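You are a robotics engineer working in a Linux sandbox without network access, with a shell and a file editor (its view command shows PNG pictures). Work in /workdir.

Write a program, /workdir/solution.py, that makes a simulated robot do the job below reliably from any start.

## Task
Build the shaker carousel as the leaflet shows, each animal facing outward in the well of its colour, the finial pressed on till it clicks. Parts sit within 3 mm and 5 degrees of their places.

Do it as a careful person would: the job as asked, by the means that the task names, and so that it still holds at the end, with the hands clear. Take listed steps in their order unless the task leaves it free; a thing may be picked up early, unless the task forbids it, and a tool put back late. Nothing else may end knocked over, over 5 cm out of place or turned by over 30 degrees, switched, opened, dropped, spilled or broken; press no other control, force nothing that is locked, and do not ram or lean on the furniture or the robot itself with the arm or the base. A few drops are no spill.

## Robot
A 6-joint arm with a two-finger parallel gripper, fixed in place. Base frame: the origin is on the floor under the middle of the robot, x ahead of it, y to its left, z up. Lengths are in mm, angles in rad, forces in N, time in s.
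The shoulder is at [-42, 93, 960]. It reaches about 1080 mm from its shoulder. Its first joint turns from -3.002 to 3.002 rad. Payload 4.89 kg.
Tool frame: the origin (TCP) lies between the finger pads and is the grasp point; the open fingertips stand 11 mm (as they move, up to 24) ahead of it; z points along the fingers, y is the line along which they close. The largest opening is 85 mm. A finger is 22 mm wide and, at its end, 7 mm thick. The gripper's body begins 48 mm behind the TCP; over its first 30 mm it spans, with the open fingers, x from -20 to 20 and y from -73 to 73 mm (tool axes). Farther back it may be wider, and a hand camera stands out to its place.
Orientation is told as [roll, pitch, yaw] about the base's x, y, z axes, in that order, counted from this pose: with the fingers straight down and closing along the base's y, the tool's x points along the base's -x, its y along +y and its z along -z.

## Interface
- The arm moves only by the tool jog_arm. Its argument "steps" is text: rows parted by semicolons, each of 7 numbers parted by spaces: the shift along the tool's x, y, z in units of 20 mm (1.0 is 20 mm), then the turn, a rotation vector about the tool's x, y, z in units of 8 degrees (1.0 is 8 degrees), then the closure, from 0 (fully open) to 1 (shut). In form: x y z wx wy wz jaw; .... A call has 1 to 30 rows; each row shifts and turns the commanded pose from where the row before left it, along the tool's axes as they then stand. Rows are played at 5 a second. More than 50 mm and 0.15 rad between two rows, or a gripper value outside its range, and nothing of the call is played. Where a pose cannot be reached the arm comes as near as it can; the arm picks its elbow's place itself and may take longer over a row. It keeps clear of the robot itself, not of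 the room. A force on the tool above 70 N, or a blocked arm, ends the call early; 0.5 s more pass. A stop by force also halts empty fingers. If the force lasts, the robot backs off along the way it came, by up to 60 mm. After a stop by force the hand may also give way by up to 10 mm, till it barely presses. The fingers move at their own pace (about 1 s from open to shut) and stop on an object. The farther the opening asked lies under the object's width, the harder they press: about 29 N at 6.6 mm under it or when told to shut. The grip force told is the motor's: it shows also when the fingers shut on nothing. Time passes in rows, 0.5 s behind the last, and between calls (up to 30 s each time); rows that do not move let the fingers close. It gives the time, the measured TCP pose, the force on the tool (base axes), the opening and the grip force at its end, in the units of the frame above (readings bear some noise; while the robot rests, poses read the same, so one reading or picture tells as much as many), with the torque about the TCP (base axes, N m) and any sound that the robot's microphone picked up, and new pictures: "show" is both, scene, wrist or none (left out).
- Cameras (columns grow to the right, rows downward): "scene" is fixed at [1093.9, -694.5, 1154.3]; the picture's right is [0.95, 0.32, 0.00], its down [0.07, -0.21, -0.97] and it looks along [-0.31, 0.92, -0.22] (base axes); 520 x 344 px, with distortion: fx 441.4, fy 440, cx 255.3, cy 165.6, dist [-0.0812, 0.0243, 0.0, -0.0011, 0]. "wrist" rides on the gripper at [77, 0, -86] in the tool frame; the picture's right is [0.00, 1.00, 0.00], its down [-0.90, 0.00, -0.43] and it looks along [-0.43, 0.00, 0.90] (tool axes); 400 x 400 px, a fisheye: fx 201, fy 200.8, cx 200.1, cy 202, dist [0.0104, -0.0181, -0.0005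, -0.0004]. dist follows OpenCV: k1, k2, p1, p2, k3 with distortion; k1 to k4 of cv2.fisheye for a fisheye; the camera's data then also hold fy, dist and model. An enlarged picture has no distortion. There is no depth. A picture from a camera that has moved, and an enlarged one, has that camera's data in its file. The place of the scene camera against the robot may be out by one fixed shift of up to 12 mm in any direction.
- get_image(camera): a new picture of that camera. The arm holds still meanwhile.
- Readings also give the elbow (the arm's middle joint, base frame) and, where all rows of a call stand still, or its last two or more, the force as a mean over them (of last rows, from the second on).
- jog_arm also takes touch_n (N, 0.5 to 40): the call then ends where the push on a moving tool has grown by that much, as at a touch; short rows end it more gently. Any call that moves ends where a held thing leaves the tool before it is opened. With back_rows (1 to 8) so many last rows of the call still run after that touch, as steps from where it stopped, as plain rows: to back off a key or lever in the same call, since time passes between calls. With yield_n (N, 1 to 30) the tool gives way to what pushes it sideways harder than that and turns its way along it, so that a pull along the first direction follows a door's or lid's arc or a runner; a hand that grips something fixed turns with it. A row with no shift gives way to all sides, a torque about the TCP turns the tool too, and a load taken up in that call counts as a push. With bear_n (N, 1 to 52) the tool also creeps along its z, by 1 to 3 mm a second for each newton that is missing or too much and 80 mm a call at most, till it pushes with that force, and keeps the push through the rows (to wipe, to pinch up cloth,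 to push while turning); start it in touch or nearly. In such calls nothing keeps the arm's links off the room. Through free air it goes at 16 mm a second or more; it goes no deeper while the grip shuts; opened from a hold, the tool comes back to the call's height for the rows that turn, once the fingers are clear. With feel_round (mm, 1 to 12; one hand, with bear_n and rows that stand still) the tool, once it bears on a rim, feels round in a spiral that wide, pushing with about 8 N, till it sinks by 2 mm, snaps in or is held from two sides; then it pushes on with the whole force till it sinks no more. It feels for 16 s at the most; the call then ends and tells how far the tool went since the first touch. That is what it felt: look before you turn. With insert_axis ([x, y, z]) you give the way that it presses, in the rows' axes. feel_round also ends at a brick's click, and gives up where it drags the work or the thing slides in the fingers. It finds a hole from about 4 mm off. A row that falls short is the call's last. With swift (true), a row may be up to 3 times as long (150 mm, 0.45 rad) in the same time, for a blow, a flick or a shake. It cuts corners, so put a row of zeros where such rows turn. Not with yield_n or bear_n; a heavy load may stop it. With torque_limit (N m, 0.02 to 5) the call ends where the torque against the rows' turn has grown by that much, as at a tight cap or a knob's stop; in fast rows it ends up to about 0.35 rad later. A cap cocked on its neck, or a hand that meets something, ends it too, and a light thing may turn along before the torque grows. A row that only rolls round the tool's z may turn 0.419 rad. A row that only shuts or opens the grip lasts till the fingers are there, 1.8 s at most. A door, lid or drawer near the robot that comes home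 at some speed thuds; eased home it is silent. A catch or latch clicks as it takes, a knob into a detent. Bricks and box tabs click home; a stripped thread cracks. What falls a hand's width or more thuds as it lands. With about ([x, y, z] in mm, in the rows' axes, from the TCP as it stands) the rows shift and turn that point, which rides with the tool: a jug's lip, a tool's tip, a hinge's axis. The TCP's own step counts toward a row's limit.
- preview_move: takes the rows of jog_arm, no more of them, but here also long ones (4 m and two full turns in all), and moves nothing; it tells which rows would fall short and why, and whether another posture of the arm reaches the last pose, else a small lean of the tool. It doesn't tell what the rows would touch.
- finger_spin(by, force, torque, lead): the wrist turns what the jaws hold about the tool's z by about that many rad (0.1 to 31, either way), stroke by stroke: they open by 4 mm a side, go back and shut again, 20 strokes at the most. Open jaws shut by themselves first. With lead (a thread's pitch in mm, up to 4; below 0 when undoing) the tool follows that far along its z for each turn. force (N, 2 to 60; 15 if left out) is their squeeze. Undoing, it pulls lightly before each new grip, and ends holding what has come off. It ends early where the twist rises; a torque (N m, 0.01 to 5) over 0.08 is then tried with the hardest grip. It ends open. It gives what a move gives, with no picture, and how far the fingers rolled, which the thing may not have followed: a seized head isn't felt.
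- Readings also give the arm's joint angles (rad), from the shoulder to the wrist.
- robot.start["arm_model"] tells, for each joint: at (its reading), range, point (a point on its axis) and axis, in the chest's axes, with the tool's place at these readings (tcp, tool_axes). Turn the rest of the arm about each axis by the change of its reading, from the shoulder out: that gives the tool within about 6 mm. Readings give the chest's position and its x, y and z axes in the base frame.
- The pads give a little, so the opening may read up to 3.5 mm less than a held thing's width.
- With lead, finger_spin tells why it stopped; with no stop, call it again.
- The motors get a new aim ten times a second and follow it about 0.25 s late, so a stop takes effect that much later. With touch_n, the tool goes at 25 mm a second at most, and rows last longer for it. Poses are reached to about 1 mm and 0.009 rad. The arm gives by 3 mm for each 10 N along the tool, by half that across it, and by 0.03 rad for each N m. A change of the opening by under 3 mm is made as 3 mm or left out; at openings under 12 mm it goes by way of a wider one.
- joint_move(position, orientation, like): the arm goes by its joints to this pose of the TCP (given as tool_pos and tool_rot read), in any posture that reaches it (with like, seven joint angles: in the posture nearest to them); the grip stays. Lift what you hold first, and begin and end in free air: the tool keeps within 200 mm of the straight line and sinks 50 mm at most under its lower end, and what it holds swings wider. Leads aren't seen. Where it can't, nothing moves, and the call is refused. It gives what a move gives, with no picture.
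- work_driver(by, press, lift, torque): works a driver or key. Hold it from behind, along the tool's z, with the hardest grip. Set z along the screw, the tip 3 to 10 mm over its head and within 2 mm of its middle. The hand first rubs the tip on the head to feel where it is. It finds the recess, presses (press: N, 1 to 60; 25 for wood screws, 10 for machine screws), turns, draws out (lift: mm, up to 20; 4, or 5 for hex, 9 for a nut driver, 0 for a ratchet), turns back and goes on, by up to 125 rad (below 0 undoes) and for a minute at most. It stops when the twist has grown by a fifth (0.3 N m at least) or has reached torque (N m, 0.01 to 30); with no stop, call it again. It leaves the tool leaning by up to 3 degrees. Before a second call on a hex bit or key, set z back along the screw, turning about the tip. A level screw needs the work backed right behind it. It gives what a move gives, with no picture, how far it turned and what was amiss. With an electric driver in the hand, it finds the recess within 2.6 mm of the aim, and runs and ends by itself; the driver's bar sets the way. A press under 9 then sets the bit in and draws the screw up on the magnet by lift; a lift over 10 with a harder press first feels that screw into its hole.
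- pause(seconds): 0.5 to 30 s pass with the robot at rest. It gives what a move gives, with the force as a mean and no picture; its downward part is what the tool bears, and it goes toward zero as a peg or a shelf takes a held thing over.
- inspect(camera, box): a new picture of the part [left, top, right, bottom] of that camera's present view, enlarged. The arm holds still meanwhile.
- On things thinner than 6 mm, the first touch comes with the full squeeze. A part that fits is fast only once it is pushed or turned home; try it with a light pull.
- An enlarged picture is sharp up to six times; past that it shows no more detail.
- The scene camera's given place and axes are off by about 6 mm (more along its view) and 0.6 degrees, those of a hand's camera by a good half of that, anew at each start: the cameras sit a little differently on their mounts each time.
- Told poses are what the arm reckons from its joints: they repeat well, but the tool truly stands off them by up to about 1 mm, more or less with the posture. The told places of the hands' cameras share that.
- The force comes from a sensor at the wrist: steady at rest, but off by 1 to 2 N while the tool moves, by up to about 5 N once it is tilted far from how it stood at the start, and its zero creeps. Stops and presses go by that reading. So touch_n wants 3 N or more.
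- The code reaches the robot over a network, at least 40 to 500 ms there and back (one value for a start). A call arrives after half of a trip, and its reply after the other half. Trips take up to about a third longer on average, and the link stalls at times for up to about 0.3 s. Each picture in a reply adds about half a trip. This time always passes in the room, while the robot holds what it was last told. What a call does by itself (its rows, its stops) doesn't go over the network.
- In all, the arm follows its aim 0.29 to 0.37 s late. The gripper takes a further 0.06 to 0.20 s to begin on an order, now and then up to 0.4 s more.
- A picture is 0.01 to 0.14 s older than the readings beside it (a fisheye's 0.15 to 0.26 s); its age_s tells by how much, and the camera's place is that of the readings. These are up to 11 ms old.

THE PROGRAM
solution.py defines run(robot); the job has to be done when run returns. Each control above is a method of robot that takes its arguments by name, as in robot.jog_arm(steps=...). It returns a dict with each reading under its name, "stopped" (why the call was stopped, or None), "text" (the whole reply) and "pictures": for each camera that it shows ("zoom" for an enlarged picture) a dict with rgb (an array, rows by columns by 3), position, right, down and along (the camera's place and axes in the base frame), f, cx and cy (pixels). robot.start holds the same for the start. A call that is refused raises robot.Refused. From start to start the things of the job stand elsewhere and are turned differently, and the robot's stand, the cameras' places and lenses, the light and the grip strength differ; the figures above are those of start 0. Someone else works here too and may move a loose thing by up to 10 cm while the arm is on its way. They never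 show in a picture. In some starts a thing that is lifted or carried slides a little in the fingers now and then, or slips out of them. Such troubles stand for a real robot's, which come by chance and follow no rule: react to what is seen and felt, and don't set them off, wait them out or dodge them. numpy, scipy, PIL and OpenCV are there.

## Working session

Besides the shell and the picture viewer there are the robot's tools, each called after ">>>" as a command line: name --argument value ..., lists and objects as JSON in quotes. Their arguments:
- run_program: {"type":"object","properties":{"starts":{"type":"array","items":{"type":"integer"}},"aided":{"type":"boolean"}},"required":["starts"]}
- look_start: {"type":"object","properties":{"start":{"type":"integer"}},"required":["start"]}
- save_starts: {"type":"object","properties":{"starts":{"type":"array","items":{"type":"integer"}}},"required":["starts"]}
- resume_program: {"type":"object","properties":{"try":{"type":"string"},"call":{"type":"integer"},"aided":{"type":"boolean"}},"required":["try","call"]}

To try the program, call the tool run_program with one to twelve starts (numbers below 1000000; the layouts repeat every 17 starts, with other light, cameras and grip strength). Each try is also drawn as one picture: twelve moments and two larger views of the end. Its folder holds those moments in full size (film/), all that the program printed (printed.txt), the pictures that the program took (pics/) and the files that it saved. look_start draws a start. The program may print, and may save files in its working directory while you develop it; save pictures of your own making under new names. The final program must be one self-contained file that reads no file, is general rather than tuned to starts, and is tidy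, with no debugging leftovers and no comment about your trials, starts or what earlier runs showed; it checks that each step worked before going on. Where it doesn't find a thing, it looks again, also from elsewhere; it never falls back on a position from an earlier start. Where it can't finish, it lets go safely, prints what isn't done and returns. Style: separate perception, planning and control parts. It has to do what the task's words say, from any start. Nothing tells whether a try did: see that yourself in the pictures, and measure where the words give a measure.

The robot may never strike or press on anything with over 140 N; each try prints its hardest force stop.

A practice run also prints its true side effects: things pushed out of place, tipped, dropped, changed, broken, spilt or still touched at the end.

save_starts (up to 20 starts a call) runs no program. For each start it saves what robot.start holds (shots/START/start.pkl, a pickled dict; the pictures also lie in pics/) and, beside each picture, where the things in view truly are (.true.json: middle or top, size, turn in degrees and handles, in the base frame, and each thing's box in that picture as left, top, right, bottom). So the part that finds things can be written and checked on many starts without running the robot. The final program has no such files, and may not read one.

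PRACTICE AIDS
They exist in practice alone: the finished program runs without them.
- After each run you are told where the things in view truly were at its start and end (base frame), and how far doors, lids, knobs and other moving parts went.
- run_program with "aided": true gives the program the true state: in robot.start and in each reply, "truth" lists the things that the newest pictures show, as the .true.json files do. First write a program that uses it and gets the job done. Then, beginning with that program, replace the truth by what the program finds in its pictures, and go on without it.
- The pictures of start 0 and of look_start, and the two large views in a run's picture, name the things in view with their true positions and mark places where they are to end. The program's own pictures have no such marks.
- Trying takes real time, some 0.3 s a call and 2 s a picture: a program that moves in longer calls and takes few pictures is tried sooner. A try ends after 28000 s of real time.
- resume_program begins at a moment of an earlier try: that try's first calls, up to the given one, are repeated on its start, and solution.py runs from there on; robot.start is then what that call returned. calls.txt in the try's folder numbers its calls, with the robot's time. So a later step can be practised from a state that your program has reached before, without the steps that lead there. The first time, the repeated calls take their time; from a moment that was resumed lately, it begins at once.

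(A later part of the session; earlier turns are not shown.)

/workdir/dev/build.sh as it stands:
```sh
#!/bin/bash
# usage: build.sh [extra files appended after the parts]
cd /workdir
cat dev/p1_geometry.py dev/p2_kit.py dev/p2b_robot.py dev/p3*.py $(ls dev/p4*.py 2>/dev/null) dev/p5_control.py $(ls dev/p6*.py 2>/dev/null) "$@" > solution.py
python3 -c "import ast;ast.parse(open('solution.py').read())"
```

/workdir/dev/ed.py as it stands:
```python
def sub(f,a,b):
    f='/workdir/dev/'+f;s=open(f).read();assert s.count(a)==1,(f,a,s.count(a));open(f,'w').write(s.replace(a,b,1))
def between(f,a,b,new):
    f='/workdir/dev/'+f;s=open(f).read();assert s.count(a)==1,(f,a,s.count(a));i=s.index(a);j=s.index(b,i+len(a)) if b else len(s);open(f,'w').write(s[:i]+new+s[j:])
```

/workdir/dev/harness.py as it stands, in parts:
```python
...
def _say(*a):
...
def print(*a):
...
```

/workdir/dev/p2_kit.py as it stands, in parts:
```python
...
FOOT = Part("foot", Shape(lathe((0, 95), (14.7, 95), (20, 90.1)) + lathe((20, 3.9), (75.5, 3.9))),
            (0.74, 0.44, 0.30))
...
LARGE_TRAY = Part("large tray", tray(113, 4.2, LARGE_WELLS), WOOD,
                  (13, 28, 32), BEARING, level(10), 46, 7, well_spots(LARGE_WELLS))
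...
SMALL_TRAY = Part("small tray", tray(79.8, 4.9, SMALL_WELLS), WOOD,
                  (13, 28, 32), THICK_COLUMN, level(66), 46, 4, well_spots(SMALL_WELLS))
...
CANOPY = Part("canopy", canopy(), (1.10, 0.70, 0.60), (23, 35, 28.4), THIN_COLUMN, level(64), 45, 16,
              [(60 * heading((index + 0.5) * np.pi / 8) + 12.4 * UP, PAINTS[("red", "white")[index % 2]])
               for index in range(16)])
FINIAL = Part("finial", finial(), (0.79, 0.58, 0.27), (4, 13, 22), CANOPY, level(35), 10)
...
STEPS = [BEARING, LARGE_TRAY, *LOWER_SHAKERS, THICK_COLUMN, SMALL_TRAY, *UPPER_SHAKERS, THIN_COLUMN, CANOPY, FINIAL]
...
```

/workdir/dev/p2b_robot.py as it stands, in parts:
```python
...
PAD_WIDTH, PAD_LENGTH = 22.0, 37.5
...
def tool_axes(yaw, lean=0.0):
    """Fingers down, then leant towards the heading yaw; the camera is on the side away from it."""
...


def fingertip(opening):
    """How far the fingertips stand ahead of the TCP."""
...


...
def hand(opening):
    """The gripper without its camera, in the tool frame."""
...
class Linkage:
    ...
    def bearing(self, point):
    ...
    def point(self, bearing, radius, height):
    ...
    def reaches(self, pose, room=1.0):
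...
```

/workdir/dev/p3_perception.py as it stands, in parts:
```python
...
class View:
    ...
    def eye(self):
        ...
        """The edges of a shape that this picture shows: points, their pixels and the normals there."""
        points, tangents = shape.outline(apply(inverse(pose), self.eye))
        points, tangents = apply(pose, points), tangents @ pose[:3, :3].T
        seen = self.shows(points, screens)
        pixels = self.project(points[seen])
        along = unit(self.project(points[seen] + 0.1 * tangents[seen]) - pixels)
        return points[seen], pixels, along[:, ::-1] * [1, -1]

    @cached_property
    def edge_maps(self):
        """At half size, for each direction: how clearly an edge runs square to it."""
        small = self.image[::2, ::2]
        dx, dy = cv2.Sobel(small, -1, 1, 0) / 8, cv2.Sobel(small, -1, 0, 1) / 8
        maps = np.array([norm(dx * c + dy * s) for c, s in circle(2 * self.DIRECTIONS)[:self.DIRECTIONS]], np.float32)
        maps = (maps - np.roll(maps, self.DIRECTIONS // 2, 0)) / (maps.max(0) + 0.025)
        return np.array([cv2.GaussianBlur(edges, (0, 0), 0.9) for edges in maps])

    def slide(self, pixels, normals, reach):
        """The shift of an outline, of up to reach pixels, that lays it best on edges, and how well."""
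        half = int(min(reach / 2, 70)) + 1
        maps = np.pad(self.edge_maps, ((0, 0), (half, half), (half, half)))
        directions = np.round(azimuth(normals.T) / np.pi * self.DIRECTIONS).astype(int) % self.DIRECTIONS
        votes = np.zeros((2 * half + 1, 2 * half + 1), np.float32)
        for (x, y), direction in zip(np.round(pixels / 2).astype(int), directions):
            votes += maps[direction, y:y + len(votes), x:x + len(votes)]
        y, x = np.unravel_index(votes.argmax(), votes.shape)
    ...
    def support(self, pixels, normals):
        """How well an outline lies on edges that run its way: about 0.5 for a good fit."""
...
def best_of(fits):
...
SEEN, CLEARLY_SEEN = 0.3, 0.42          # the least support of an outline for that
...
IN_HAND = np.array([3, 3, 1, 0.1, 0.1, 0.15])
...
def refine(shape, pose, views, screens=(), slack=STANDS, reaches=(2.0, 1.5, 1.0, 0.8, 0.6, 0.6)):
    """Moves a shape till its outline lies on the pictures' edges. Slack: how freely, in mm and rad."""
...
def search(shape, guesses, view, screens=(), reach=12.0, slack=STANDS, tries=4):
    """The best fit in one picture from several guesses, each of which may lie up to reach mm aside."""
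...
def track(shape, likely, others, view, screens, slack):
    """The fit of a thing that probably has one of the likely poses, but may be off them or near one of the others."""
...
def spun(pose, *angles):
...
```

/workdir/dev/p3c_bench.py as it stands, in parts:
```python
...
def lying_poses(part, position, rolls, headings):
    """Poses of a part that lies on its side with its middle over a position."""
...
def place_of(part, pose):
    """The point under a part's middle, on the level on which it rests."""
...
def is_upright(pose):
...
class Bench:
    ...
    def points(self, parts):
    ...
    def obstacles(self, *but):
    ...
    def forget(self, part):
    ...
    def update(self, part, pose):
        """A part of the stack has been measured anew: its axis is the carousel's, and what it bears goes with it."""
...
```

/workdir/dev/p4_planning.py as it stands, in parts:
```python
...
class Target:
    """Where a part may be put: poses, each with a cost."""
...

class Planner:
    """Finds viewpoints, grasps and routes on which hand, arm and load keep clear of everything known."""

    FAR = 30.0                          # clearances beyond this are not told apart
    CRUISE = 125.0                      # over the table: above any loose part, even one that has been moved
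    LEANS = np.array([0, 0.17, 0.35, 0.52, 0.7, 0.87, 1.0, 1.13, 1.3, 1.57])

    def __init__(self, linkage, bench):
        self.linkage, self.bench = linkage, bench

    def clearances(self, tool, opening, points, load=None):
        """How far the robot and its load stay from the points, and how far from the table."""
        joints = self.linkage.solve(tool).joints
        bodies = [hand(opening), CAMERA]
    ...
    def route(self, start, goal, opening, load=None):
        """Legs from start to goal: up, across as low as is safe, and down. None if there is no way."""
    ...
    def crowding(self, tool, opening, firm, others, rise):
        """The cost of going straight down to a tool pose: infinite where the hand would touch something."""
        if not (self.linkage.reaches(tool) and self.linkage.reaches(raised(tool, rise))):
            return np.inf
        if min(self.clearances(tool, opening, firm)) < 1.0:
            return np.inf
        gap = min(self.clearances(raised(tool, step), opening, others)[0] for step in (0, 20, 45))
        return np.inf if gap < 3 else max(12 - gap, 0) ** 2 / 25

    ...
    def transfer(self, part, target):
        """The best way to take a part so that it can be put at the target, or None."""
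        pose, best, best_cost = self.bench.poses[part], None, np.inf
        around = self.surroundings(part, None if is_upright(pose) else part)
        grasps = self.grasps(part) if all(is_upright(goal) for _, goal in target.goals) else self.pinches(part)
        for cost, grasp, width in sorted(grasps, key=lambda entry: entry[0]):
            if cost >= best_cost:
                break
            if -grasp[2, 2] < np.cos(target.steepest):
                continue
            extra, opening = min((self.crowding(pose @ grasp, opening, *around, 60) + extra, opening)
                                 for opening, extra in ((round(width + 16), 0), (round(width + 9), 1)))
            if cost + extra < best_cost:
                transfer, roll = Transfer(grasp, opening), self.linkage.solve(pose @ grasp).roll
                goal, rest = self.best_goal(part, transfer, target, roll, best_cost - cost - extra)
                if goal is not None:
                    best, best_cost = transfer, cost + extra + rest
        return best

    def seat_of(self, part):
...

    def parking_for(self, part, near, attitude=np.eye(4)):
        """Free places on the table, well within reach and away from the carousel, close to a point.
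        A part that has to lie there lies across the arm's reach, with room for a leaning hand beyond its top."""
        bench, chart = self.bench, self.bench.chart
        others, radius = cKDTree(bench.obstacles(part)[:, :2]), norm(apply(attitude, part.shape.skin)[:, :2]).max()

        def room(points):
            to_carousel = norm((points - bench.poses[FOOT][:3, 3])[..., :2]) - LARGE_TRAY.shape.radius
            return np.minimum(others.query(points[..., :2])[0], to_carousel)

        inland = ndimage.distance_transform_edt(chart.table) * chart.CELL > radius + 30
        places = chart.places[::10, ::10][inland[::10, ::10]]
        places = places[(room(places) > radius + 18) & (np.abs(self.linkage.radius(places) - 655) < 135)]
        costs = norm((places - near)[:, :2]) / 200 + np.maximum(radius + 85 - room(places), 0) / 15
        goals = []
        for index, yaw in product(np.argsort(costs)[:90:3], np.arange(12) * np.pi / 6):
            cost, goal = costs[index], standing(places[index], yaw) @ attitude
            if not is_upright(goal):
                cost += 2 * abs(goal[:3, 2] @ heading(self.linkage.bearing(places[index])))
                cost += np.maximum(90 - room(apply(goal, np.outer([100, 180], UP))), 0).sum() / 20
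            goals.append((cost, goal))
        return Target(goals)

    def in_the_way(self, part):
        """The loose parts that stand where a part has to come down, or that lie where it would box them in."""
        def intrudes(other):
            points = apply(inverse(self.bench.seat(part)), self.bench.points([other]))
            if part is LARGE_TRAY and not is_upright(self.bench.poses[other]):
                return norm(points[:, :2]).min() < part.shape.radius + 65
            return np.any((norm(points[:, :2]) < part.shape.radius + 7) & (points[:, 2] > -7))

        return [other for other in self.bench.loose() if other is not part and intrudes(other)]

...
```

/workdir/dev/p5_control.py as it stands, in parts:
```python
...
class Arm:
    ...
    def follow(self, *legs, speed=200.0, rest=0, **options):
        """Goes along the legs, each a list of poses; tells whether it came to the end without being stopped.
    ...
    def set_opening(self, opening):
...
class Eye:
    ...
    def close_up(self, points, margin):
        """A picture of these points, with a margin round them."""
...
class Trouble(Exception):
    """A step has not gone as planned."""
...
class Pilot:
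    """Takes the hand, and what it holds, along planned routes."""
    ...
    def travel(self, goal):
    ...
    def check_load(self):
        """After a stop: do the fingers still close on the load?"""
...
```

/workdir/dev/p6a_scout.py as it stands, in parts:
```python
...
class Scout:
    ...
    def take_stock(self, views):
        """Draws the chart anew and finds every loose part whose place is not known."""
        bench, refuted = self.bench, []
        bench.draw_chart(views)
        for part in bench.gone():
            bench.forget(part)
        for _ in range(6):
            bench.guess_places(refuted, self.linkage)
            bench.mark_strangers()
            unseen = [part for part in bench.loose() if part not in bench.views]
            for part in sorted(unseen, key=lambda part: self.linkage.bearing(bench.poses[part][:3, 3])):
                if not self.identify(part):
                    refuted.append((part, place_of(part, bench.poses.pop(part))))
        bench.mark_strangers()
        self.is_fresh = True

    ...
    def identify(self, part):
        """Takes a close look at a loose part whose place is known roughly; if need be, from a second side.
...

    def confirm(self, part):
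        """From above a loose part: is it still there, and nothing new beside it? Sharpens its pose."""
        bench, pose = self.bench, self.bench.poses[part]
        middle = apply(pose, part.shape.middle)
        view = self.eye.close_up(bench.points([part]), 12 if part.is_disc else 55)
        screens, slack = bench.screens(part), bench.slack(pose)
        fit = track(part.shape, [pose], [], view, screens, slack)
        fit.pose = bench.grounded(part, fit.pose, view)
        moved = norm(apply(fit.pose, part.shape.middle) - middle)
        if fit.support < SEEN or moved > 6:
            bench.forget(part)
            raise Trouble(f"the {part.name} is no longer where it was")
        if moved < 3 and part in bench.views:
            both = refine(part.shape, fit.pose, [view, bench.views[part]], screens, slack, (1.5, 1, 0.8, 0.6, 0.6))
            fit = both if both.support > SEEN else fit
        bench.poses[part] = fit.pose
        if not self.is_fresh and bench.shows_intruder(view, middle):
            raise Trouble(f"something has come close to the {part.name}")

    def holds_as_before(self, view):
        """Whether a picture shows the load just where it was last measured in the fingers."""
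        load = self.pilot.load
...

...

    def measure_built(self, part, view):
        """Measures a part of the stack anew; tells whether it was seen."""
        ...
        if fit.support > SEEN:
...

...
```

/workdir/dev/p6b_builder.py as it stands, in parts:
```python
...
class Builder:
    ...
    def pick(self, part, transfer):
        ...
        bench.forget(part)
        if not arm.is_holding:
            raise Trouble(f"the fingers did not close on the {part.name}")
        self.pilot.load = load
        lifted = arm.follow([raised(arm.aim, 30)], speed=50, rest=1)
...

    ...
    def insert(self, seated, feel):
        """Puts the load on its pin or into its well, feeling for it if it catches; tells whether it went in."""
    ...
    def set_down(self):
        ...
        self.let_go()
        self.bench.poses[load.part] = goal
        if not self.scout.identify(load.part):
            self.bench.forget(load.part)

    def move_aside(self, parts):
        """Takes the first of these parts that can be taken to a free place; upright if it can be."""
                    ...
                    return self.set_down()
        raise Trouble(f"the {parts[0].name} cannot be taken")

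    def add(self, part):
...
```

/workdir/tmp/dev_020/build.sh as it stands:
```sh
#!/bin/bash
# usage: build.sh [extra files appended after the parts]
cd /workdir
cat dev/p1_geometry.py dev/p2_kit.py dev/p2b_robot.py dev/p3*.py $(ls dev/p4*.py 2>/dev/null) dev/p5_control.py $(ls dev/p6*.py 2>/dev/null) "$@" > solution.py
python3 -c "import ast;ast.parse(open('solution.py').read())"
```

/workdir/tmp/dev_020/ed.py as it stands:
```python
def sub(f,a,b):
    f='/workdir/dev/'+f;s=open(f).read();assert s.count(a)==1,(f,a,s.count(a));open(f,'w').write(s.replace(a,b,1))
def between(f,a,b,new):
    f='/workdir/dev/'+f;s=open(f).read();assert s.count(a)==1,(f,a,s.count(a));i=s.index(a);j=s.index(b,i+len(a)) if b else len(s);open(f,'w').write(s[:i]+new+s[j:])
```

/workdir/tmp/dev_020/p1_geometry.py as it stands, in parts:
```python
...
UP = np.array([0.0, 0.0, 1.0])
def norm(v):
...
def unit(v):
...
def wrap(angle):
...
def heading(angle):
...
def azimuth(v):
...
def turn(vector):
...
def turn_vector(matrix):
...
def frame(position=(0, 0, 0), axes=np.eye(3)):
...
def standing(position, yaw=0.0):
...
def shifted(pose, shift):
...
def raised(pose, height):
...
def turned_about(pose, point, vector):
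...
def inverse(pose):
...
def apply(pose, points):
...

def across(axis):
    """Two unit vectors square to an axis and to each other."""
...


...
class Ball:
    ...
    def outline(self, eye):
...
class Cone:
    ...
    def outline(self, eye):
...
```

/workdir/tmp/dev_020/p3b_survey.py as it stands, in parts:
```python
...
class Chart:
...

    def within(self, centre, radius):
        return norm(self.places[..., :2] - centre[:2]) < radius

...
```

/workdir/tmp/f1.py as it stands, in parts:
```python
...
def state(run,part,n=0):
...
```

```bash
cd /workdir; cp -r dev tmp/dev_022; cd dev; python3 - <<'E'
from ed import *
between('p6a_scout.py','    def holds_as_before','    def measure_built','''    def track_load(self, pose, view):
        """The fit of the load close to a pose; it may have twisted between the pads."""
        part = self.pilot.load.part
        fit = track(part.shape, [pose], [], view, (), IN_HAND)
        twisted = [refine(part.shape, guess, [view], (), IN_HAND)
                   for guess in spun(pose, -0.14, -0.07, 0.07, 0.14) if part.folds]
        return best_of([fit, *(other for other in twisted if other.support > fit.support + 0.03)])

    def holds_as_before(self, view):
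        """Whether a picture shows the load just where it was last measured in the fingers."""
        load = self.pilot.load
        pose = view.tool @ load.pose
        least = max(self.track_load(pose, view).support - 0.05, 0.75 * load.support)
        return view.support(*view.outline(load.part.shape, pose)[1:]) > least

    def measure_load(self):
        """How the held part sits in the fingers: it may have slid down, or swung about the pads."""
        load = self.pilot.load
        view = self.eye.close_up(apply(self.arm.pose @ load.pose, load.part.shape.skin), 10)
        pose, pads = view.tool @ load.pose, apply(view.tool, 10 * UP)
        fit = self.track_load(pose, view)
        if fit.support < 0.85 * load.support:
            turned = spun(pose, -0.35, 0, 0.35) if load.part.is_animal else [fit.pose]
            slid = [raised(turned_about(pose, pads, swing * view.tool[:3, 1]), -drop)
                    for pose, swing, drop in product(turned, np.linspace(-0.45, 0.45, 7), (0, 4, 8, 13, 19, 26))]
            found = search(load.part.shape, slid, view, (), 5, IN_HAND * [1, 1, 2, 1, 1, 1], 8)
            fit = best_of([fit, found, self.track_load(found.pose, view)])
        if fit.support < SEEN:
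            raise Trouble(f"the {load.part.name} does not sit right in the fingers")
        load.pose, load.support = inverse(view.tool) @ fit.pose, fit.support
        if not load.is_secure:
            raise Trouble(f"the {load.part.name} has slid down in the fingers")

''')
sub('p4_planning.py','''        self.linkage, self.bench = linkage, bench
''','''        self.linkage, self.bench = linkage, bench
        self.failures = []              # tool poses at which a grasp has failed
''')
sub('p4_planning.py','''        if min(self.clearances(tool, opening, firm)) < 1.0:
            return np.inf
''','''        if any(min(self.clearances(raised(tool, step), opening, firm)) < 1 for step in (0, 10, 22, 40)):
            return np.inf
''')
sub('p4_planning.py','''            if -grasp[2, 2] < np.cos(target.steepest):
''','''            if -grasp[2, 2] < np.cos(target.steepest) or any(is_near(pose @ grasp, tool) for tool in self.failures):
''')
sub('p1_geometry.py','''def across(axis):''','''def is_near(pose, other):
    return norm(pose[:3, 3] - other[:3, 3]) < 10 and norm(turn_vector(pose[:3, :3].T @ other[:3, :3])) < 0.25


def across(axis):''')
between('p4_planning.py','    def parking_for','        goals = []','''    def elbow_room(self, part, points):
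        """How far these points are, seen from above, from the finished carousel and from all but one part."""
        to_others = cKDTree(self.bench.obstacles(part)[:, :2]).query(points[..., :2])[0]
        return np.minimum(to_others, norm((points - self.bench.poses[FOOT][:3, 3])[..., :2]) - LARGE_TRAY.shape.radius)

    def parking_for(self, part, near, attitude=np.eye(4)):
        """Free places on the table, well within reach and away from the carousel, close to a point.
        A part that has to lie there lies across the arm's reach, with room for a leaning hand beyond its top."""
        chart, radius = self.bench.chart, norm(apply(attitude, part.shape.skin)[:, :2]).max()
        places, inland = chart.places[::8, ::8].reshape(-1, 3), chart.inland[::8, ::8].ravel() - radius
        room, remote = self.elbow_room(part, places) - radius, np.abs(self.linkage.radius(places) - 655) - 135
        costs = (norm((places - near)[:, :2]) / 200 + np.maximum(85 - room, 0) / 15
                 + np.maximum([18 - room, 30 - inland, remote / 5], 0).sum(0))
        order = np.argsort(costs)
        order = order[(np.minimum(room, inland) > (5 if part.is_disc else 15))[order]]
''')
between('p4_planning.py','        goals = []\n        for index','    def in_the_way','''        goals = []
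        for index, yaw in product(order[:120:4], np.arange(12) * np.pi / 6):
            cost, goal = costs[index], standing(places[index], yaw) @ attitude
            if not is_upright(goal):
                cost += 2 * abs(goal[:3, 2] @ heading(self.linkage.bearing(places[index])))
            goals.append((cost, goal))
        return Target(goals)

''')
E
grep -n "90 - room" /workdir/tmp/dev_022/p4_planning.py
```

```text
242:                cost += np.maximum(90 - room(apply(goal, np.outer([100, 180], UP))), 0).sum() / 20
```

```bash
cd /workdir/dev; python3 - <<'E'
from ed import *
between('p4_planning.py','    def elbow_room','    def in_the_way','''    def room_gauge(self, part):
        """A function for how far points are, seen from above, from the carousel and from all else but a part."""
        others, axis = cKDTree(self.bench.obstacles(part)[:, :2]), self.bench.poses[FOOT][:2, 3]
        return lambda points: np.minimum(others.query(points[..., :2])[0],
                                         norm(points[..., :2] - axis) - LARGE_TRAY.shape.radius)

    def parking_for(self, part, near, attitude=np.eye(4)):
        """Free places on the table, if possible well within reach, away from the carousel and close to a point.
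        A part that has to lie there lies across the arm's reach, with room for a leaning hand beyond its top."""
        chart, room_at = self.bench.chart, self.room_gauge(part)
        radius, places = norm(apply(attitude, part.shape.skin)[:, :2]).max(), chart.places[::8, ::8].reshape(-1, 3)
        room, inland = room_at(places) - radius, chart.inland(places) - radius
        shortfalls = [18 - room, 30 - inland, (85 - room) / 15, (np.abs(self.linkage.radius(places) - 655) - 135) / 5]
        costs = norm((places - near)[:, :2]) / 200 + np.maximum(shortfalls, 0).sum(0)
        free = np.flatnonzero(np.minimum(room, inland) > (5 if part.is_disc else 15))
        goals = []
        for index, yaw in product(free[np.argsort(costs[free])[:120:4]], np.arange(12) * np.pi / 6):
            cost, goal = costs[index], standing(places[index], yaw) @ attitude
            if not is_upright(goal):
                cost += 2 * abs(goal[:3, 2] @ heading(self.linkage.bearing(places[index])))
                cost += np.maximum(90 - room_at(apply(goal, np.outer([100, 180], UP))), 0).sum() / 20
            goals.append((cost, goal))
        return Target(goals)

    def shove(self, part):
        """For a part that cannot be taken where it is: tool poses from above it, down behind it, and on till the
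        shut fingers have pushed it into the open. None if there is no such way."""
        bench, room_at = self.bench, self.room_gauge(part)
        own, place = bench.points([part]), place_of(part, bench.poses[part])
        others, everything = bench.obstacles(part), bench.obstacles()
        options = []
        for direction, quarter, lean in product(np.arange(24) * np.pi / 12, range(4), (0, 0.5, 0.8, 1.05)):
            way = heading(direction)
            room = min(room_at(place + self.SHOVE * way), bench.chart.inland(place + 2 * self.SHOVE * way), 70)
            if room > room_at(place) + 15:
                options.append((lean + 0.3 * (1 - quarter % 2) - room / 20, way, direction + quarter * np.pi / 2, lean))
        for _, way, yaw, lean in sorted(options, key=lambda option: option[0]):
            axes, behind = tool_axes(yaw, lean), ((place - own) @ way).max() + 22
            tip = place - behind * way + (3 + PAD_WIDTH / 2 * np.sin(lean)) * UP
            start = frame(tip - fingertip(0) * axes[:, 2], axes)
            way_in = [shifted(start, -back * axes[:, 2] + rise * UP) for back, rise in self.WAY_IN]
            push = [shifted(start, step * way) for step in np.linspace(0, self.SHOVE + 12, 7)]
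            way_out = [shifted(push[-1], rise * UP - 15 * way) for rise in (0, 40, 80)]
            checks = [(tool, everything) for tool in way_in] + [(tool, others) for tool in push + way_out]
            if not any(is_near(start, tool) for tool in self.failures) and all(
                    self.linkage.reaches(tool) and min(self.clearances(tool, 0, points)) > 2 for tool, points in checks):
                return way_in, push, way_out
        return None

''')
sub('p4_planning.py','''    LEANS = np''','''    SHOVE = 60.0                        # how far a part is pushed out of a tight place
    WAY_IN = [(40, 110), (40, 70), (40, 35), (40, 0), (25, 0), (12, 0), (0, 0)]     # back along the fingers, and up
    LEANS = np''')
sub('p3b_survey.py','''    def within(self''','''    @cached_property
    def depths(self):
        return ndimage.distance_transform_edt(self.table) * self.CELL

    def inland(self, points):
        """How far these points are from the table's edge."""
        cells = np.round((points - self.places[0, 0])[..., 1::-1] / self.CELL).astype(int)
        return self.depths[tuple(np.clip(cells, 0, np.array(self.table.shape) - 1).T)]

    def within(self''')
sub('p6b_builder.py','''            bench.forget(part)
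            raise Trouble(f"the fingers met something at the {part.name}")
''','''            bench.forget(part)
            self.planner.failures.append(tool)
            raise Trouble(f"the fingers met something at the {part.name}")
''')
sub('p6b_builder.py','''        if not arm.is_holding:
            raise Trouble(f"the fingers did not close''','''        if not arm.is_holding:
            self.planner.failures.append(tool)
            raise Trouble(f"the fingers did not close''')
sub('p6b_builder.py','''        self.bench.poses[load.part] = goal
        if not self.scout.identify(load.part):
            self.bench.forget(load.part)
''','''        self.scout.find_again(load.part, goal)

    def shove(self, part, way_in, push, way_out):
        """Pushes a part along the table with the shut fingers."""
        arm, pose = self.arm, self.bench.poses[part]
        arm.set_opening(0)
        self.pilot.travel(way_in[0])
        self.planner.failures.append(push[0])
        if arm.follow(way_in[1:], speed=25, touch_n=5) and arm.follow(push[1:], speed=20, touch_n=8):
            pose = shifted(pose, push[-1][:3, 3] - push[1][:3, 3])
            arm.follow(way_out, speed=60, rest=1)
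        else:
            arm.follow([push[0]] * (arm.aim[2, 3] < push[0][2, 3] + 2), [way_in[3], way_in[0]], speed=40, rest=1)
        arm.set_opening(40)
        self.scout.find_again(part, pose)
''')
sub('p6b_builder.py','''        raise Trouble(f"the {parts[0].name} cannot be taken")
''','''        path = self.planner.shove(parts[0])
        if path is None:
            raise Trouble(f"the {parts[0].name} cannot be taken")
        return self.shove(parts[0], *path)
''')
sub('p6a_scout.py','''    def confirm(self''','''    def find_again(self, part, guess):
        """Finds a loose part that the hand has just moved, or else strikes it from the record."""
        self.bench.poses[part] = guess
        if not self.identify(part):
            self.bench.forget(part)

    def confirm(self''')
E
cd /workdir; cat > tmp/h4.py <<'E'
import sys;sys.path.insert(0,'/workdir/tmp')
from f1 import *
D,S,b,P=state('022_start35','finial',1)
pose0=b.poses[FINIAL].copy();c=b.poses[FOOT][:3,3]
def plan(part):
    pose=b.poses[part];place=place_of(part,pose);t=time.time()
    if P.transfer(part,P.seat_of(part)):return 'direct'
    for att in (np.eye(4),shifted(pose,-place)):
        if P.transfer(part,P.parking_for(part,place,att)):return 'park'
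    s=P.shove(part)
    if s:
        w=unit(s[1][-1][:3,3]-s[1][0][:3,3]);return 'shove %.0f lean %.0f %.0fs'%(np.degrees(np.arccos(w@unit((place-c)*[1,1,0]))),np.degrees(np.arccos(-s[1][0][2,2])),time.time()-t)
    return 'NONE %.0fs'%(time.time()-t)
print(plan(FINIAL))
rng=np.random.default_rng(0)
for r in (107,115,125,135):
  for k in range(5):
    a=rng.uniform(0,6.28);L=lying_poses(FINIAL,np.append((c+r*heading(a))[:2],b.height),1,12);p=L[rng.integers(12)]
    b.poses[FINIAL]=p
    while norm((b.points([FINIAL])-c)[:,:2]).min()<95: b.poses[FINIAL]=shifted(b.poses[FINIAL],heading(a))
    print(r,round(np.degrees(wrap(a-P.linkage.bearing(c)))),round(np.degrees(wrap(azimuth(p[:3,2])-a))),plan(FINIAL),flush=True)
E
time python3 tmp/h4.py
```

```text
shove 77 lean 29 2s
107 180 -49 shove 86 lean 46 3s
107 -35 75 NONE 2s
107 -43 54 NONE 2s
107 -81 -58 NONE 3s
107 169 112 NONE 3s
115 146 44 shove 89 lean 46 3s
115 -73 114 NONE 3s
115 -48 -91 NONE 3s
115 -101 -129 shove 81 lean 46 3s
115 -147 97 shove 82 lean 46 3s
125 14 -33 NONE 2s
125 145 105 shove 75 lean 29 2s
125 58 42 NONE 3s
125 -39 140 NONE 2s
125 -5 -45 NONE 2s
135 -177 7 shove 67 lean 29 2s
135 172 49 shove 71 lean 29 1s
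135 -51 121 NONE 2s
135 -56 127 NONE 3s
135 -175 6 park
real	0m54.508s
user	0m54.270s
sys	0m0.363s
```

```bash
cd /workdir/dev; python3 - <<'E'
from ed import *
between('p4_planning.py','    def shove(self','    def in_the_way','''    def shove(self, part):
        """For a part that cannot be taken where it is: tool poses from above it, down behind it, and on till the
        shut fingers have pushed it into the open. None if there is no such way."""
        bench, room_at = self.bench, self.room_gauge(part)
        own, place = bench.points([part]), place_of(part, bench.poses[part])
        others, everything = bench.obstacles(part), bench.obstacles()
        inward, options = azimuth(bench.poses[FOOT][:3, 3] - place), []
        for way in map(heading, np.arange(36) * np.pi / 18):
            room = min(room_at(place + self.SHOVE * way), bench.chart.inland(place + 2 * self.SHOVE * way), 70)
            if room > room_at(place) + 10:
                options += [(lean - room / 20, way, turn(lean * heading(inward + aside - np.pi / 2)) @ tool_axes(yaw))
                            for lean, aside, yaw in product((0.1, 0.25, 0.5, 0.8, 1.05), (0, -0.8, 0.8),
                                                            inward + np.arange(8) * np.pi / 4)]
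        for _, way, axes in sorted(options, key=lambda option: option[0]):
            lowest = (hand(0).skin @ axes[2]).min()
            start = frame(place - (((place - own) @ way).max() + 22) * way + (3 - lowest) * UP
                          - fingertip(0) * axes[:, 2] * [1, 1, 0], axes)
            way_in = [shifted(start, -back * axes[:, 2] + rise * UP) for back, rise in self.WAY_IN]
            push = [shifted(start, step * way) for step in np.linspace(0, self.SHOVE + 12, 7)]
            way_out = [shifted(push[-1], rise * UP - 15 * way) for rise in (0, 40, 80)]
            checks = [(tool, everything) for tool in way_in[::-1]] + [(tool, others) for tool in push + way_out]
            if not any(is_near(start, tool) for tool in self.failures) and all(
                    self.linkage.reaches(tool) and min(self.clearances(tool, 0, points)) > 2 for tool, points in checks):
                return way_in, push, way_out
        return None

''')
E
cd /workdir; time python3 tmp/h4.py
```

```text
shove 72 lean 29 4s
107 180 -49 shove 89 lean 46 19s
107 -35 75 NONE 17s
107 -43 54 NONE 20s
107 -81 -58 NONE 30s
107 169 112 NONE 23s
115 146 44 shove 84 lean 46 21s
115 -73 114 NONE 27s
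115 -48 -91 NONE 21s
115 -101 -129 shove 79 lean 60 29s
115 -147 97 shove 83 lean 46 20s
125 14 -33 NONE 8s
125 145 105 shove 75 lean 29 9s
125 58 42 shove 68 lean 60 19s
125 -39 140 NONE 14s
125 -5 -45 NONE 6s
135 -177 7 shove 77 lean 6 2s
135 172 49 shove 79 lean 6 2s
135 -51 121 shove 71 lean 14 12s
135 -56 127 shove 67 lean 14 10s
135 -175 6 park
real	5m17.957s
user	5m17.282s
sys	0m0.426s
```

```bash
cd /workdir; dev/res 022_start35 finial 2; awk 'length>120{print FILENAME": "FNR}' dev/p[0-9]*.py
```

```text
022_start35 486
dev/p4_planning.py: 272
```

>>> resume_program --try "022_start35" --call 486 --aided true

```text
start 35: the program ran to its end; ended at 1236 s after 91 calls; force stops 0; side effects: none; picture: runs/023_start35/film.png
truly, at the start (base frame, mm): carousel foot middle [570.0, 595.0, 778.0], turned -45.0 degrees; brass bearing middle [489.0, 466.0, 745.0], turned -50.0 degrees; large tray middle [407.0, 884.0, 754.0], turned 97.0 degrees; hen shaker middle [852.0, 310.0, 771.0], turned -98.0 degrees; pig shaker middle [712.0, 421.0, 761.0], turned 59.0 degrees; fox shaker middle [895.0, 182.0, 778.0], turned -163.0 degrees; rabbit shaker middle [683.0, 321.0, 776.0], turned 95.0 degrees; bear shaker middle [740.0, 243.0, 775.0], turned -116.0 degrees; owl shaker middle [651.0, 484.0, 774.0], turned 134.0 degrees; cat shaker middle [604.0, 362.0, 778.0], turned 63.0 degrees; thick column middle [340.0, 652.0, 796.0], turned -92.0 degrees; small tray middle [830.0, 571.0, 754.0], turned -52.0 degrees; hen shaker middle [831.0, 212.0, 771.0], turned 18.0 degrees; owl shaker middle [802.0, 418.0, 774.0], turned 138.0 degrees; dog shaker middle [643.0, 259.0, 778.0], turned 96.0 degrees; bear shaker middle [756.0, 339.0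, 775.0], turned 124.0 degrees
truly, at the end (base frame, mm): carousel foot middle [570.0, 595.0, 778.0], turned -45.0 degrees; large tray middle [570.0, 594.0, 784.0], turned 86.0 degrees; hen shaker middle [655.0, 588.0, 807.0], turned 86.0 degrees; pig shaker middle [628.0, 656.0, 797.0], turned 136.0 degrees; fox shaker middle [557.0, 679.0, 814.0], turned -170.0 degrees; rabbit shaker middle [498.0, 636.0, 812.0], turned -120.0 degrees; bear shaker middle [492.0, 564.0, 811.0], turned -69.0 degrees; owl shaker middle [545.0, 512.0, 810.0], turned -17.0 degrees; cat shaker middle [617.0, 524.0, 814.0], turned 34.0 degrees; thick column middle [570.0, 595.0, 854.0], turned -119.0 degrees; small tray middle [570.0, 594.0, 878.0], turned 86.0 degrees; hen shaker middle [623.0, 591.0, 901.0], turned 86.0 degrees; owl shaker middle [573.0, 648.0, 904.0], turned 176.0 degrees; dog shaker middle [519.0, 598.0, 908.0], turned -95.0 degrees; bear shaker middle [566.0, 541.0, 905.0], turned -5.0 degrees; thin column middle [570.0, 594.0, 946.0], turned -51.0 degrees
The carousel is built and the finial has clicked.
```

```bash
cd /workdir; dev/lg 023_start35 "" 34 150
```

```text
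[486 p142] === add finial
[486 p142] transfer finial None
[486 p142] transfer finial None
[486 p142] transfer finial None
[489 p142] jog_arm 30 touch_n=5 [482.1, 498.2, 770.5] F [0.4, 0.2, -0.3] w 0.0 
[490 p142] jog_arm 19 touch_n=8 [427.1, 545.0, 771.8] F [0.7, -0.2, 0.1] w 0.0 
[494 p143] identify finial sup 0.15 at [428.8 573.7 741.3] d [12.3 6.7 -0. ] rot [-0. 0. -0.]
[494 p143] identify finial sup 0.53 at [417.9 576.6 754.5] d [11.1 -2. 0.3] rot [-7.6 -1.2 -1.2]
[496 p144] cross_check finial sup 0.53 at [418.5 577.2 753.9] d [ 0.1 -0.1 0.3] rot [-0.1 0.9 0. ]
[496 p144] === add finial
[496 p144] transfer finial None
[496 p144] transfer finial None
[496 p144] transfer finial ('lean 103 dir -180 open 38', [-14.6, 0.1, 5.3])
[500 p145] confirm finial sup 0.48 at [418.1 577.9 751.9] d [-0.4 0.7 -2. ] rot [0.2 0.2 0. ]
[500 p145] confirm finial sup 0.48 at [418.5 577.6 753. ] d [-0.1 0.1 -0.7] rot [-0. -0.9 0. ]
[502 p145] jog_arm 8 touch_n=6 [424.3, 572.6, 765.7] F [-1.2, 0.0, -0.3] w 36.7 
[505 p146] track_load finial sup 0.51 at [417.5 578.4 782. ] d [-0.7 1. -1.2] rot [ 0.7 -2.1 0.1]
[508 p147] track_load finial sup 0.55 at [354.8 604.1 793. ] d [ 0.1 0. -0.2] rot [-0.8 0.3 -0.1]
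[509 p147] jog_arm 10 touch_n=4 [346.1, 605.4, 771.2] F [-1.0, -0.2, -1.2] w 21.6 
[510 p147] jog_arm 10 touch_n=4 [346.1, 605.6, 765.9] F [-1.0, -0.1, -0.3] w 21.6 stopped in row 9: TOUCH (line)
[515 p148] identify finial sup 0.16 at [331.5 610.8 739.9] d [-8.3 4. -0. ] rot [ 0. -0. -0.]
[515 p148] identify finial sup 0.54 at [354.9 604.3 751.4] d [ 0.1 0.2 -1.5] rot [ 2.5 -3.7 0.3]
[517 p149] cross_check finial sup 0.50 at [353.2 603.8 753.6] d [-0.4 -0.3 0.5] rot [0.3 2. 0. ]
[517 p149] === add finial
[517 p149] transfer finial ('lean 90 dir 0 open 38', [-18.1, -0.0, 14.3])
[520 p150] confirm finial sup 0.60 at [352.2 604.2 751.6] d [-1. 0.4 -2. ] rot [0.4 1.9 0.1]
[520 p150] confirm finial sup 0.51 at [353.1 604. 753.7] d [ 0.4 -0. -0. ] rot [-0.4 -2. -0. ]
[522 p150] jog_arm 8 touch_n=6 [334.9, 608.5, 769.3] F [-1.0, 0.4, -0.9] w 37.4 
[525 p151] track_load finial sup 0.58 at [351.8 604.6 783. ] d [-0.6 0.8 -0.3] rot [ 0.1 2. -0. ]
[527 p152] measure_built canopy sup 0.59 at [569.8 594.2 956.5] d [ 0.2 -0.3 0. ] rot [ 0. -0. -0.2]
[529 p153] track_load finial sup 0.58 at [ 570.4 594.9 1059.2] d [1. 0.9 0.7] rot [0.4 0.2 0. ]
[530 p153] jog_arm 1 touch_n=5 [555.5, 581.3, 1070.4] F [0.8, 0.5, 0.6] w 21.6 
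[531 p153] jog_arm 11 touch_n=4.5 [555.1, 580.9, 1017.7] F [1.2, 0.3, 0.4] w 21.6 
[532 p153] jog_arm 9 touch_n=3.5 [555.1, 581.4, 1010.0] F [0.7, 0.2, 0.7] w 21.6 
```

```bash
cd /workdir/dev; python3 - <<'E'
from ed import *
between('p4_planning.py','    def shove(self','    def in_the_way','''    def shove(self, part):
        """For a part that cannot be taken where it is: the tool's poses before and after the shut fingers have
        pushed it into the open. None if there is no such way."""
        bench, room_at = self.bench, self.room_gauge(part)
        own, place = bench.points([part]), place_of(part, bench.poses[part])
        others, everything = bench.obstacles(part), bench.obstacles()
        inward, options = azimuth(bench.poses[FOOT][:3, 3] - place), []
        for way in map(heading, np.arange(36) * np.pi / 18):
            room = min(room_at(place + self.SHOVE * way), bench.chart.inland(place + 2 * self.SHOVE * way), 70)
            if room > room_at(place) + 10:
                options += [(lean - room / 20, way, turn(lean * heading(inward + aside - np.pi / 2)) @ tool_axes(yaw))
                            for lean, aside, yaw in product((0.1, 0.25, 0.5, 0.8, 1.05), (0, -0.8, 0.8),
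                                                            inward + np.arange(8) * np.pi / 4)]
        for _, way, axes in sorted(options, key=lambda option: option[0]):
            tip = place - (((place - own) @ way).max() + 22) * way
            first = frame(tip - fingertip(0) * axes[:, 2] * [1, 1, 0] + (3 - (hand(0).skin @ axes[2]).min()) * UP, axes)
            push = [shifted(first, step * way) for step in np.linspace(0, self.SHOVE + 12, 7)]
            checks = [*product([first, *retreat(first)], [everything]), *product(push + retreat(push[-1]), [others])]
            if not any(is_near(first, tool) for tool in self.failures) and all(
                    self.linkage.reaches(tool) and min(self.clearances(tool, 0, near)) > 2 for tool, near in checks):
                return first, push[-1]
        return None

''')
sub('p4_planning.py','''    WAY_IN = [(40, 110), (40, 70), (40, 35), (40, 0), (25, 0), (12, 0), (0, 0)]     # back along the fingers, and up
''','')
sub('p4_planning.py','''class Planner:''','''def retreat(tool):
    """Poses that lead back along the fingers, as from under a rim, and then up."""
    return [shifted(tool, rise * UP - back * tool[:3, 2])
            for back, rise in ((12, 0), (25, 0), (40, 0), (40, 35), (40, 70), (40, 110))]


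class Planner:''')
between('p6b_builder.py','    def shove(self','    def move_aside','''    def shove(self, part, first, last):
        """Pushes a part along the table with the shut fingers."""
        arm, pose = self.arm, self.bench.poses[part]
        arm.set_opening(0)
        self.pilot.travel(retreat(first)[-1])
        if arm.follow(retreat(first)[-2::-1], [first], speed=25, touch_n=5) and arm.follow([last], speed=20, touch_n=8):
            pose = shifted(pose, 0.8 * (last - first)[:3, 3])
        else:
            self.planner.failures.append(first)
        arm.follow(retreat(arm.aim), speed=50, rest=1)
        arm.set_opening(40)
        self.scout.find_again(part, pose)

''')
E
cd /workdir; awk 'length>120{print FILENAME": "FNR}' dev/p[0-9]*.py; cat > tmp/h5.py <<'E'
import sys;sys.path.insert(0,'/workdir/tmp')
from f1 import *
for run in ['022_start%d'%n for n in (35,41,43,45,46,47,48,49,50,54)]+['020_start%d'%n for n in (38,40,42,44,56)]:
    D,S,b,P=state(run,'bearing');o=[]
    for part in (LARGE_TRAY,SMALL_TRAY,CANOPY):
        at=b.poses[part][:3,3].copy();T=P.parking_for(part,at);t=P.transfer(part,T)
        o.append((len(T.goals)//12,T.goals and round(T.goals[0][0],1),bool(t)))
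    print(run,o,flush=True)
E
python3 tmp/h5.py
```

```text
022_start35 [(30, np.float64(19.0), True), (30, np.float64(15.7), True), (30, np.float64(21.7), True)]
022_start41 [(30, np.float64(3.2), True), (30, np.float64(1.8), True), (30, np.float64(4.8), True)]
022_start43 [(30, np.float64(7.5), True), (30, np.float64(9.2), True), (30, np.float64(10.5), True)]
022_start45 [(30, np.float64(28.3), True), (30, np.float64(3.9), True), (30, np.float64(23.4), True)]
022_start46 [(30, np.float64(35.2), True), (30, np.float64(29.6), True), (30, np.float64(40.6), True)]
022_start47 [(30, np.float64(15.8), True), (30, np.float64(4.9), True), (30, np.float64(4.0), True)]
022_start48 [(30, np.float64(19.3), True), (30, np.float64(11.3), True), (30, np.float64(12.8), True)]
022_start49 [(30, np.float64(22.8), True), (30, np.float64(22.4), True), (30, np.float64(15.0), True)]
022_start50 [(30, np.float64(2.6), True), (30, np.float64(7.2), True), (30, np.float64(10.8), True)]
022_start54 [(30, np.float64(13.7), True), (30, np.float64(4.6), True), (30, np.float64(15.1), True)]
020_start38 [(30, np.float64(24.7), True), (30, np.float64(3.9), True), (30, np.float64(3.9), True)]
020_start40 [(30, np.float64(20.0), True), (30, np.float64(19.8), True), (30, np.float64(37.6), True)]
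020_start42 [(30, np.float64(8.1), True), (30, np.float64(11.0), True), (30, np.float64(29.0), True)]
020_start44 [(30, np.float64(14.0), True), (30, np.float64(19.0), True), (30, np.float64(27.9), True)]
020_start56 [(30, np.float64(13.2), True), (30, np.float64(6.8), True), (30, np.float64(8.4), True)]
```

```bash
cd /workdir; for f in runs/0{19,20,21,22}_*/log.txt; do grep -B3 -A2 "left the tool" $f | grep -E "left the tool|TROUBLE" | sed -e "s|^|$(basename $(dirname $f)) |" -e 's/ \+/ /g' | cut -c1-170; done
```

```text
020_start35 [ 81 p36 15s] jog_arm 15 [567.7, 592.7, 894.8] F [-0.3, 0.0, -0.5] w 9.4 heard: thud | stopped in row 11: the held thing left the tool (meas)
020_start35 [ 82 p36 15s] TROUBLE the bearing has slipped out of the fingers
020_start56 [239 p77 41s] jog_arm 5 [536.6, 384.6, 806.9] F [-0.6, -0.8, -0.5] w 25.7 stopped in row 5: the held thing left the tool (meas)
020_start56 [240 p77 41s] TROUBLE the black cat did not come free
022_start35 [430 p116 67s] jog_arm 28 [318.0, 681.0, 955.6] F [-1.0, 0.4, -1.3] w 0.0 heard: thud | stopped in row 10: the held thing left the tool (meas)
022_start35 [431 p116 67s] TROUBLE the finial has slipped out of the fingers
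022_start43 [357 p110 56s] jog_arm 21 [791.3, 207.8, 908.0] F [1.0, 0.4, -0.4] w 0.0 stopped in row 5: the held thing left the tool (meas)
022_start43 [358 p110 56s] TROUBLE the red dog has slipped out of the fingers
022_start49 [313 p91 53s] jog_arm 5 [582.4, 482.6, 806.0] F [0.8, 0.1, -0.7] w 27.2 stopped in row 5: the held thing left the tool (meas)
```

```bash
cd /workdir; cat > dev/x_drop.py <<'E'


# ---- development only: lets parts fall on their way, to exercise the recovery ----
_travel=Pilot.travel;DROP={}
def _travel2(s,goal):
    ld=s.load
    if not DROP:
        rng=np.random.default_rng(int(abs(s.planner.bench.height*1e6))%100000)
        DROP.update({STEPS[i].name:rng.uniform(.15,1) for i in rng.choice(len(STEPS),3,replace=False)},none=0)
    if ld and ld.part.name in DROP and sys._getframe(1).f_code.co_name in('line_up','look_at'):
        R=DROP.pop(ld.part.name);legs=s.planner.route(s.arm.aim,goal,round(s.arm.opening),ld);c=s.planner.bench.poses[FOOT][:3,3]
        k=int(R*(len(legs[1])-1))
        s.arm.follow(legs[0],legs[1][:k+1],speed=130,rest=1);at=(s.arm.pose@ld.pose)[:3,3];_say('DROP',ld.part.name,at.round(),round(norm((at-c)[:2])))
        s.arm.set_opening(ld.opening);s.check_load()
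    return _travel(s,goal)
Pilot.travel=_travel2
E
dev/build.sh dev/harness.py dev/x_drop.py; cat > dev/sm <<'E'
#!/bin/bash
# sm prefix : setbacks of a batch
for f in /workdir/runs/$1*/log.txt; do echo "$(basename $(dirname $f)): $(grep -E "TROUBLE|DROP|EXC|PRINT" $f | sed -e 's/^\[ *\([0-9]*\) p[0-9]* *[0-9]*s\]/\1/' -e 's/TROUBLE the //' -e 's/ \+/ /g' -e 's/has slipped out of the fingers/slipped/' -e 's/PRINT The carousel is built.*/DONE/' | cut -c1-${2:-70} | tr '\n' ';' | cut -c1-900)"; done
E
chmod +x dev/sm
```

```text
(no output)
```

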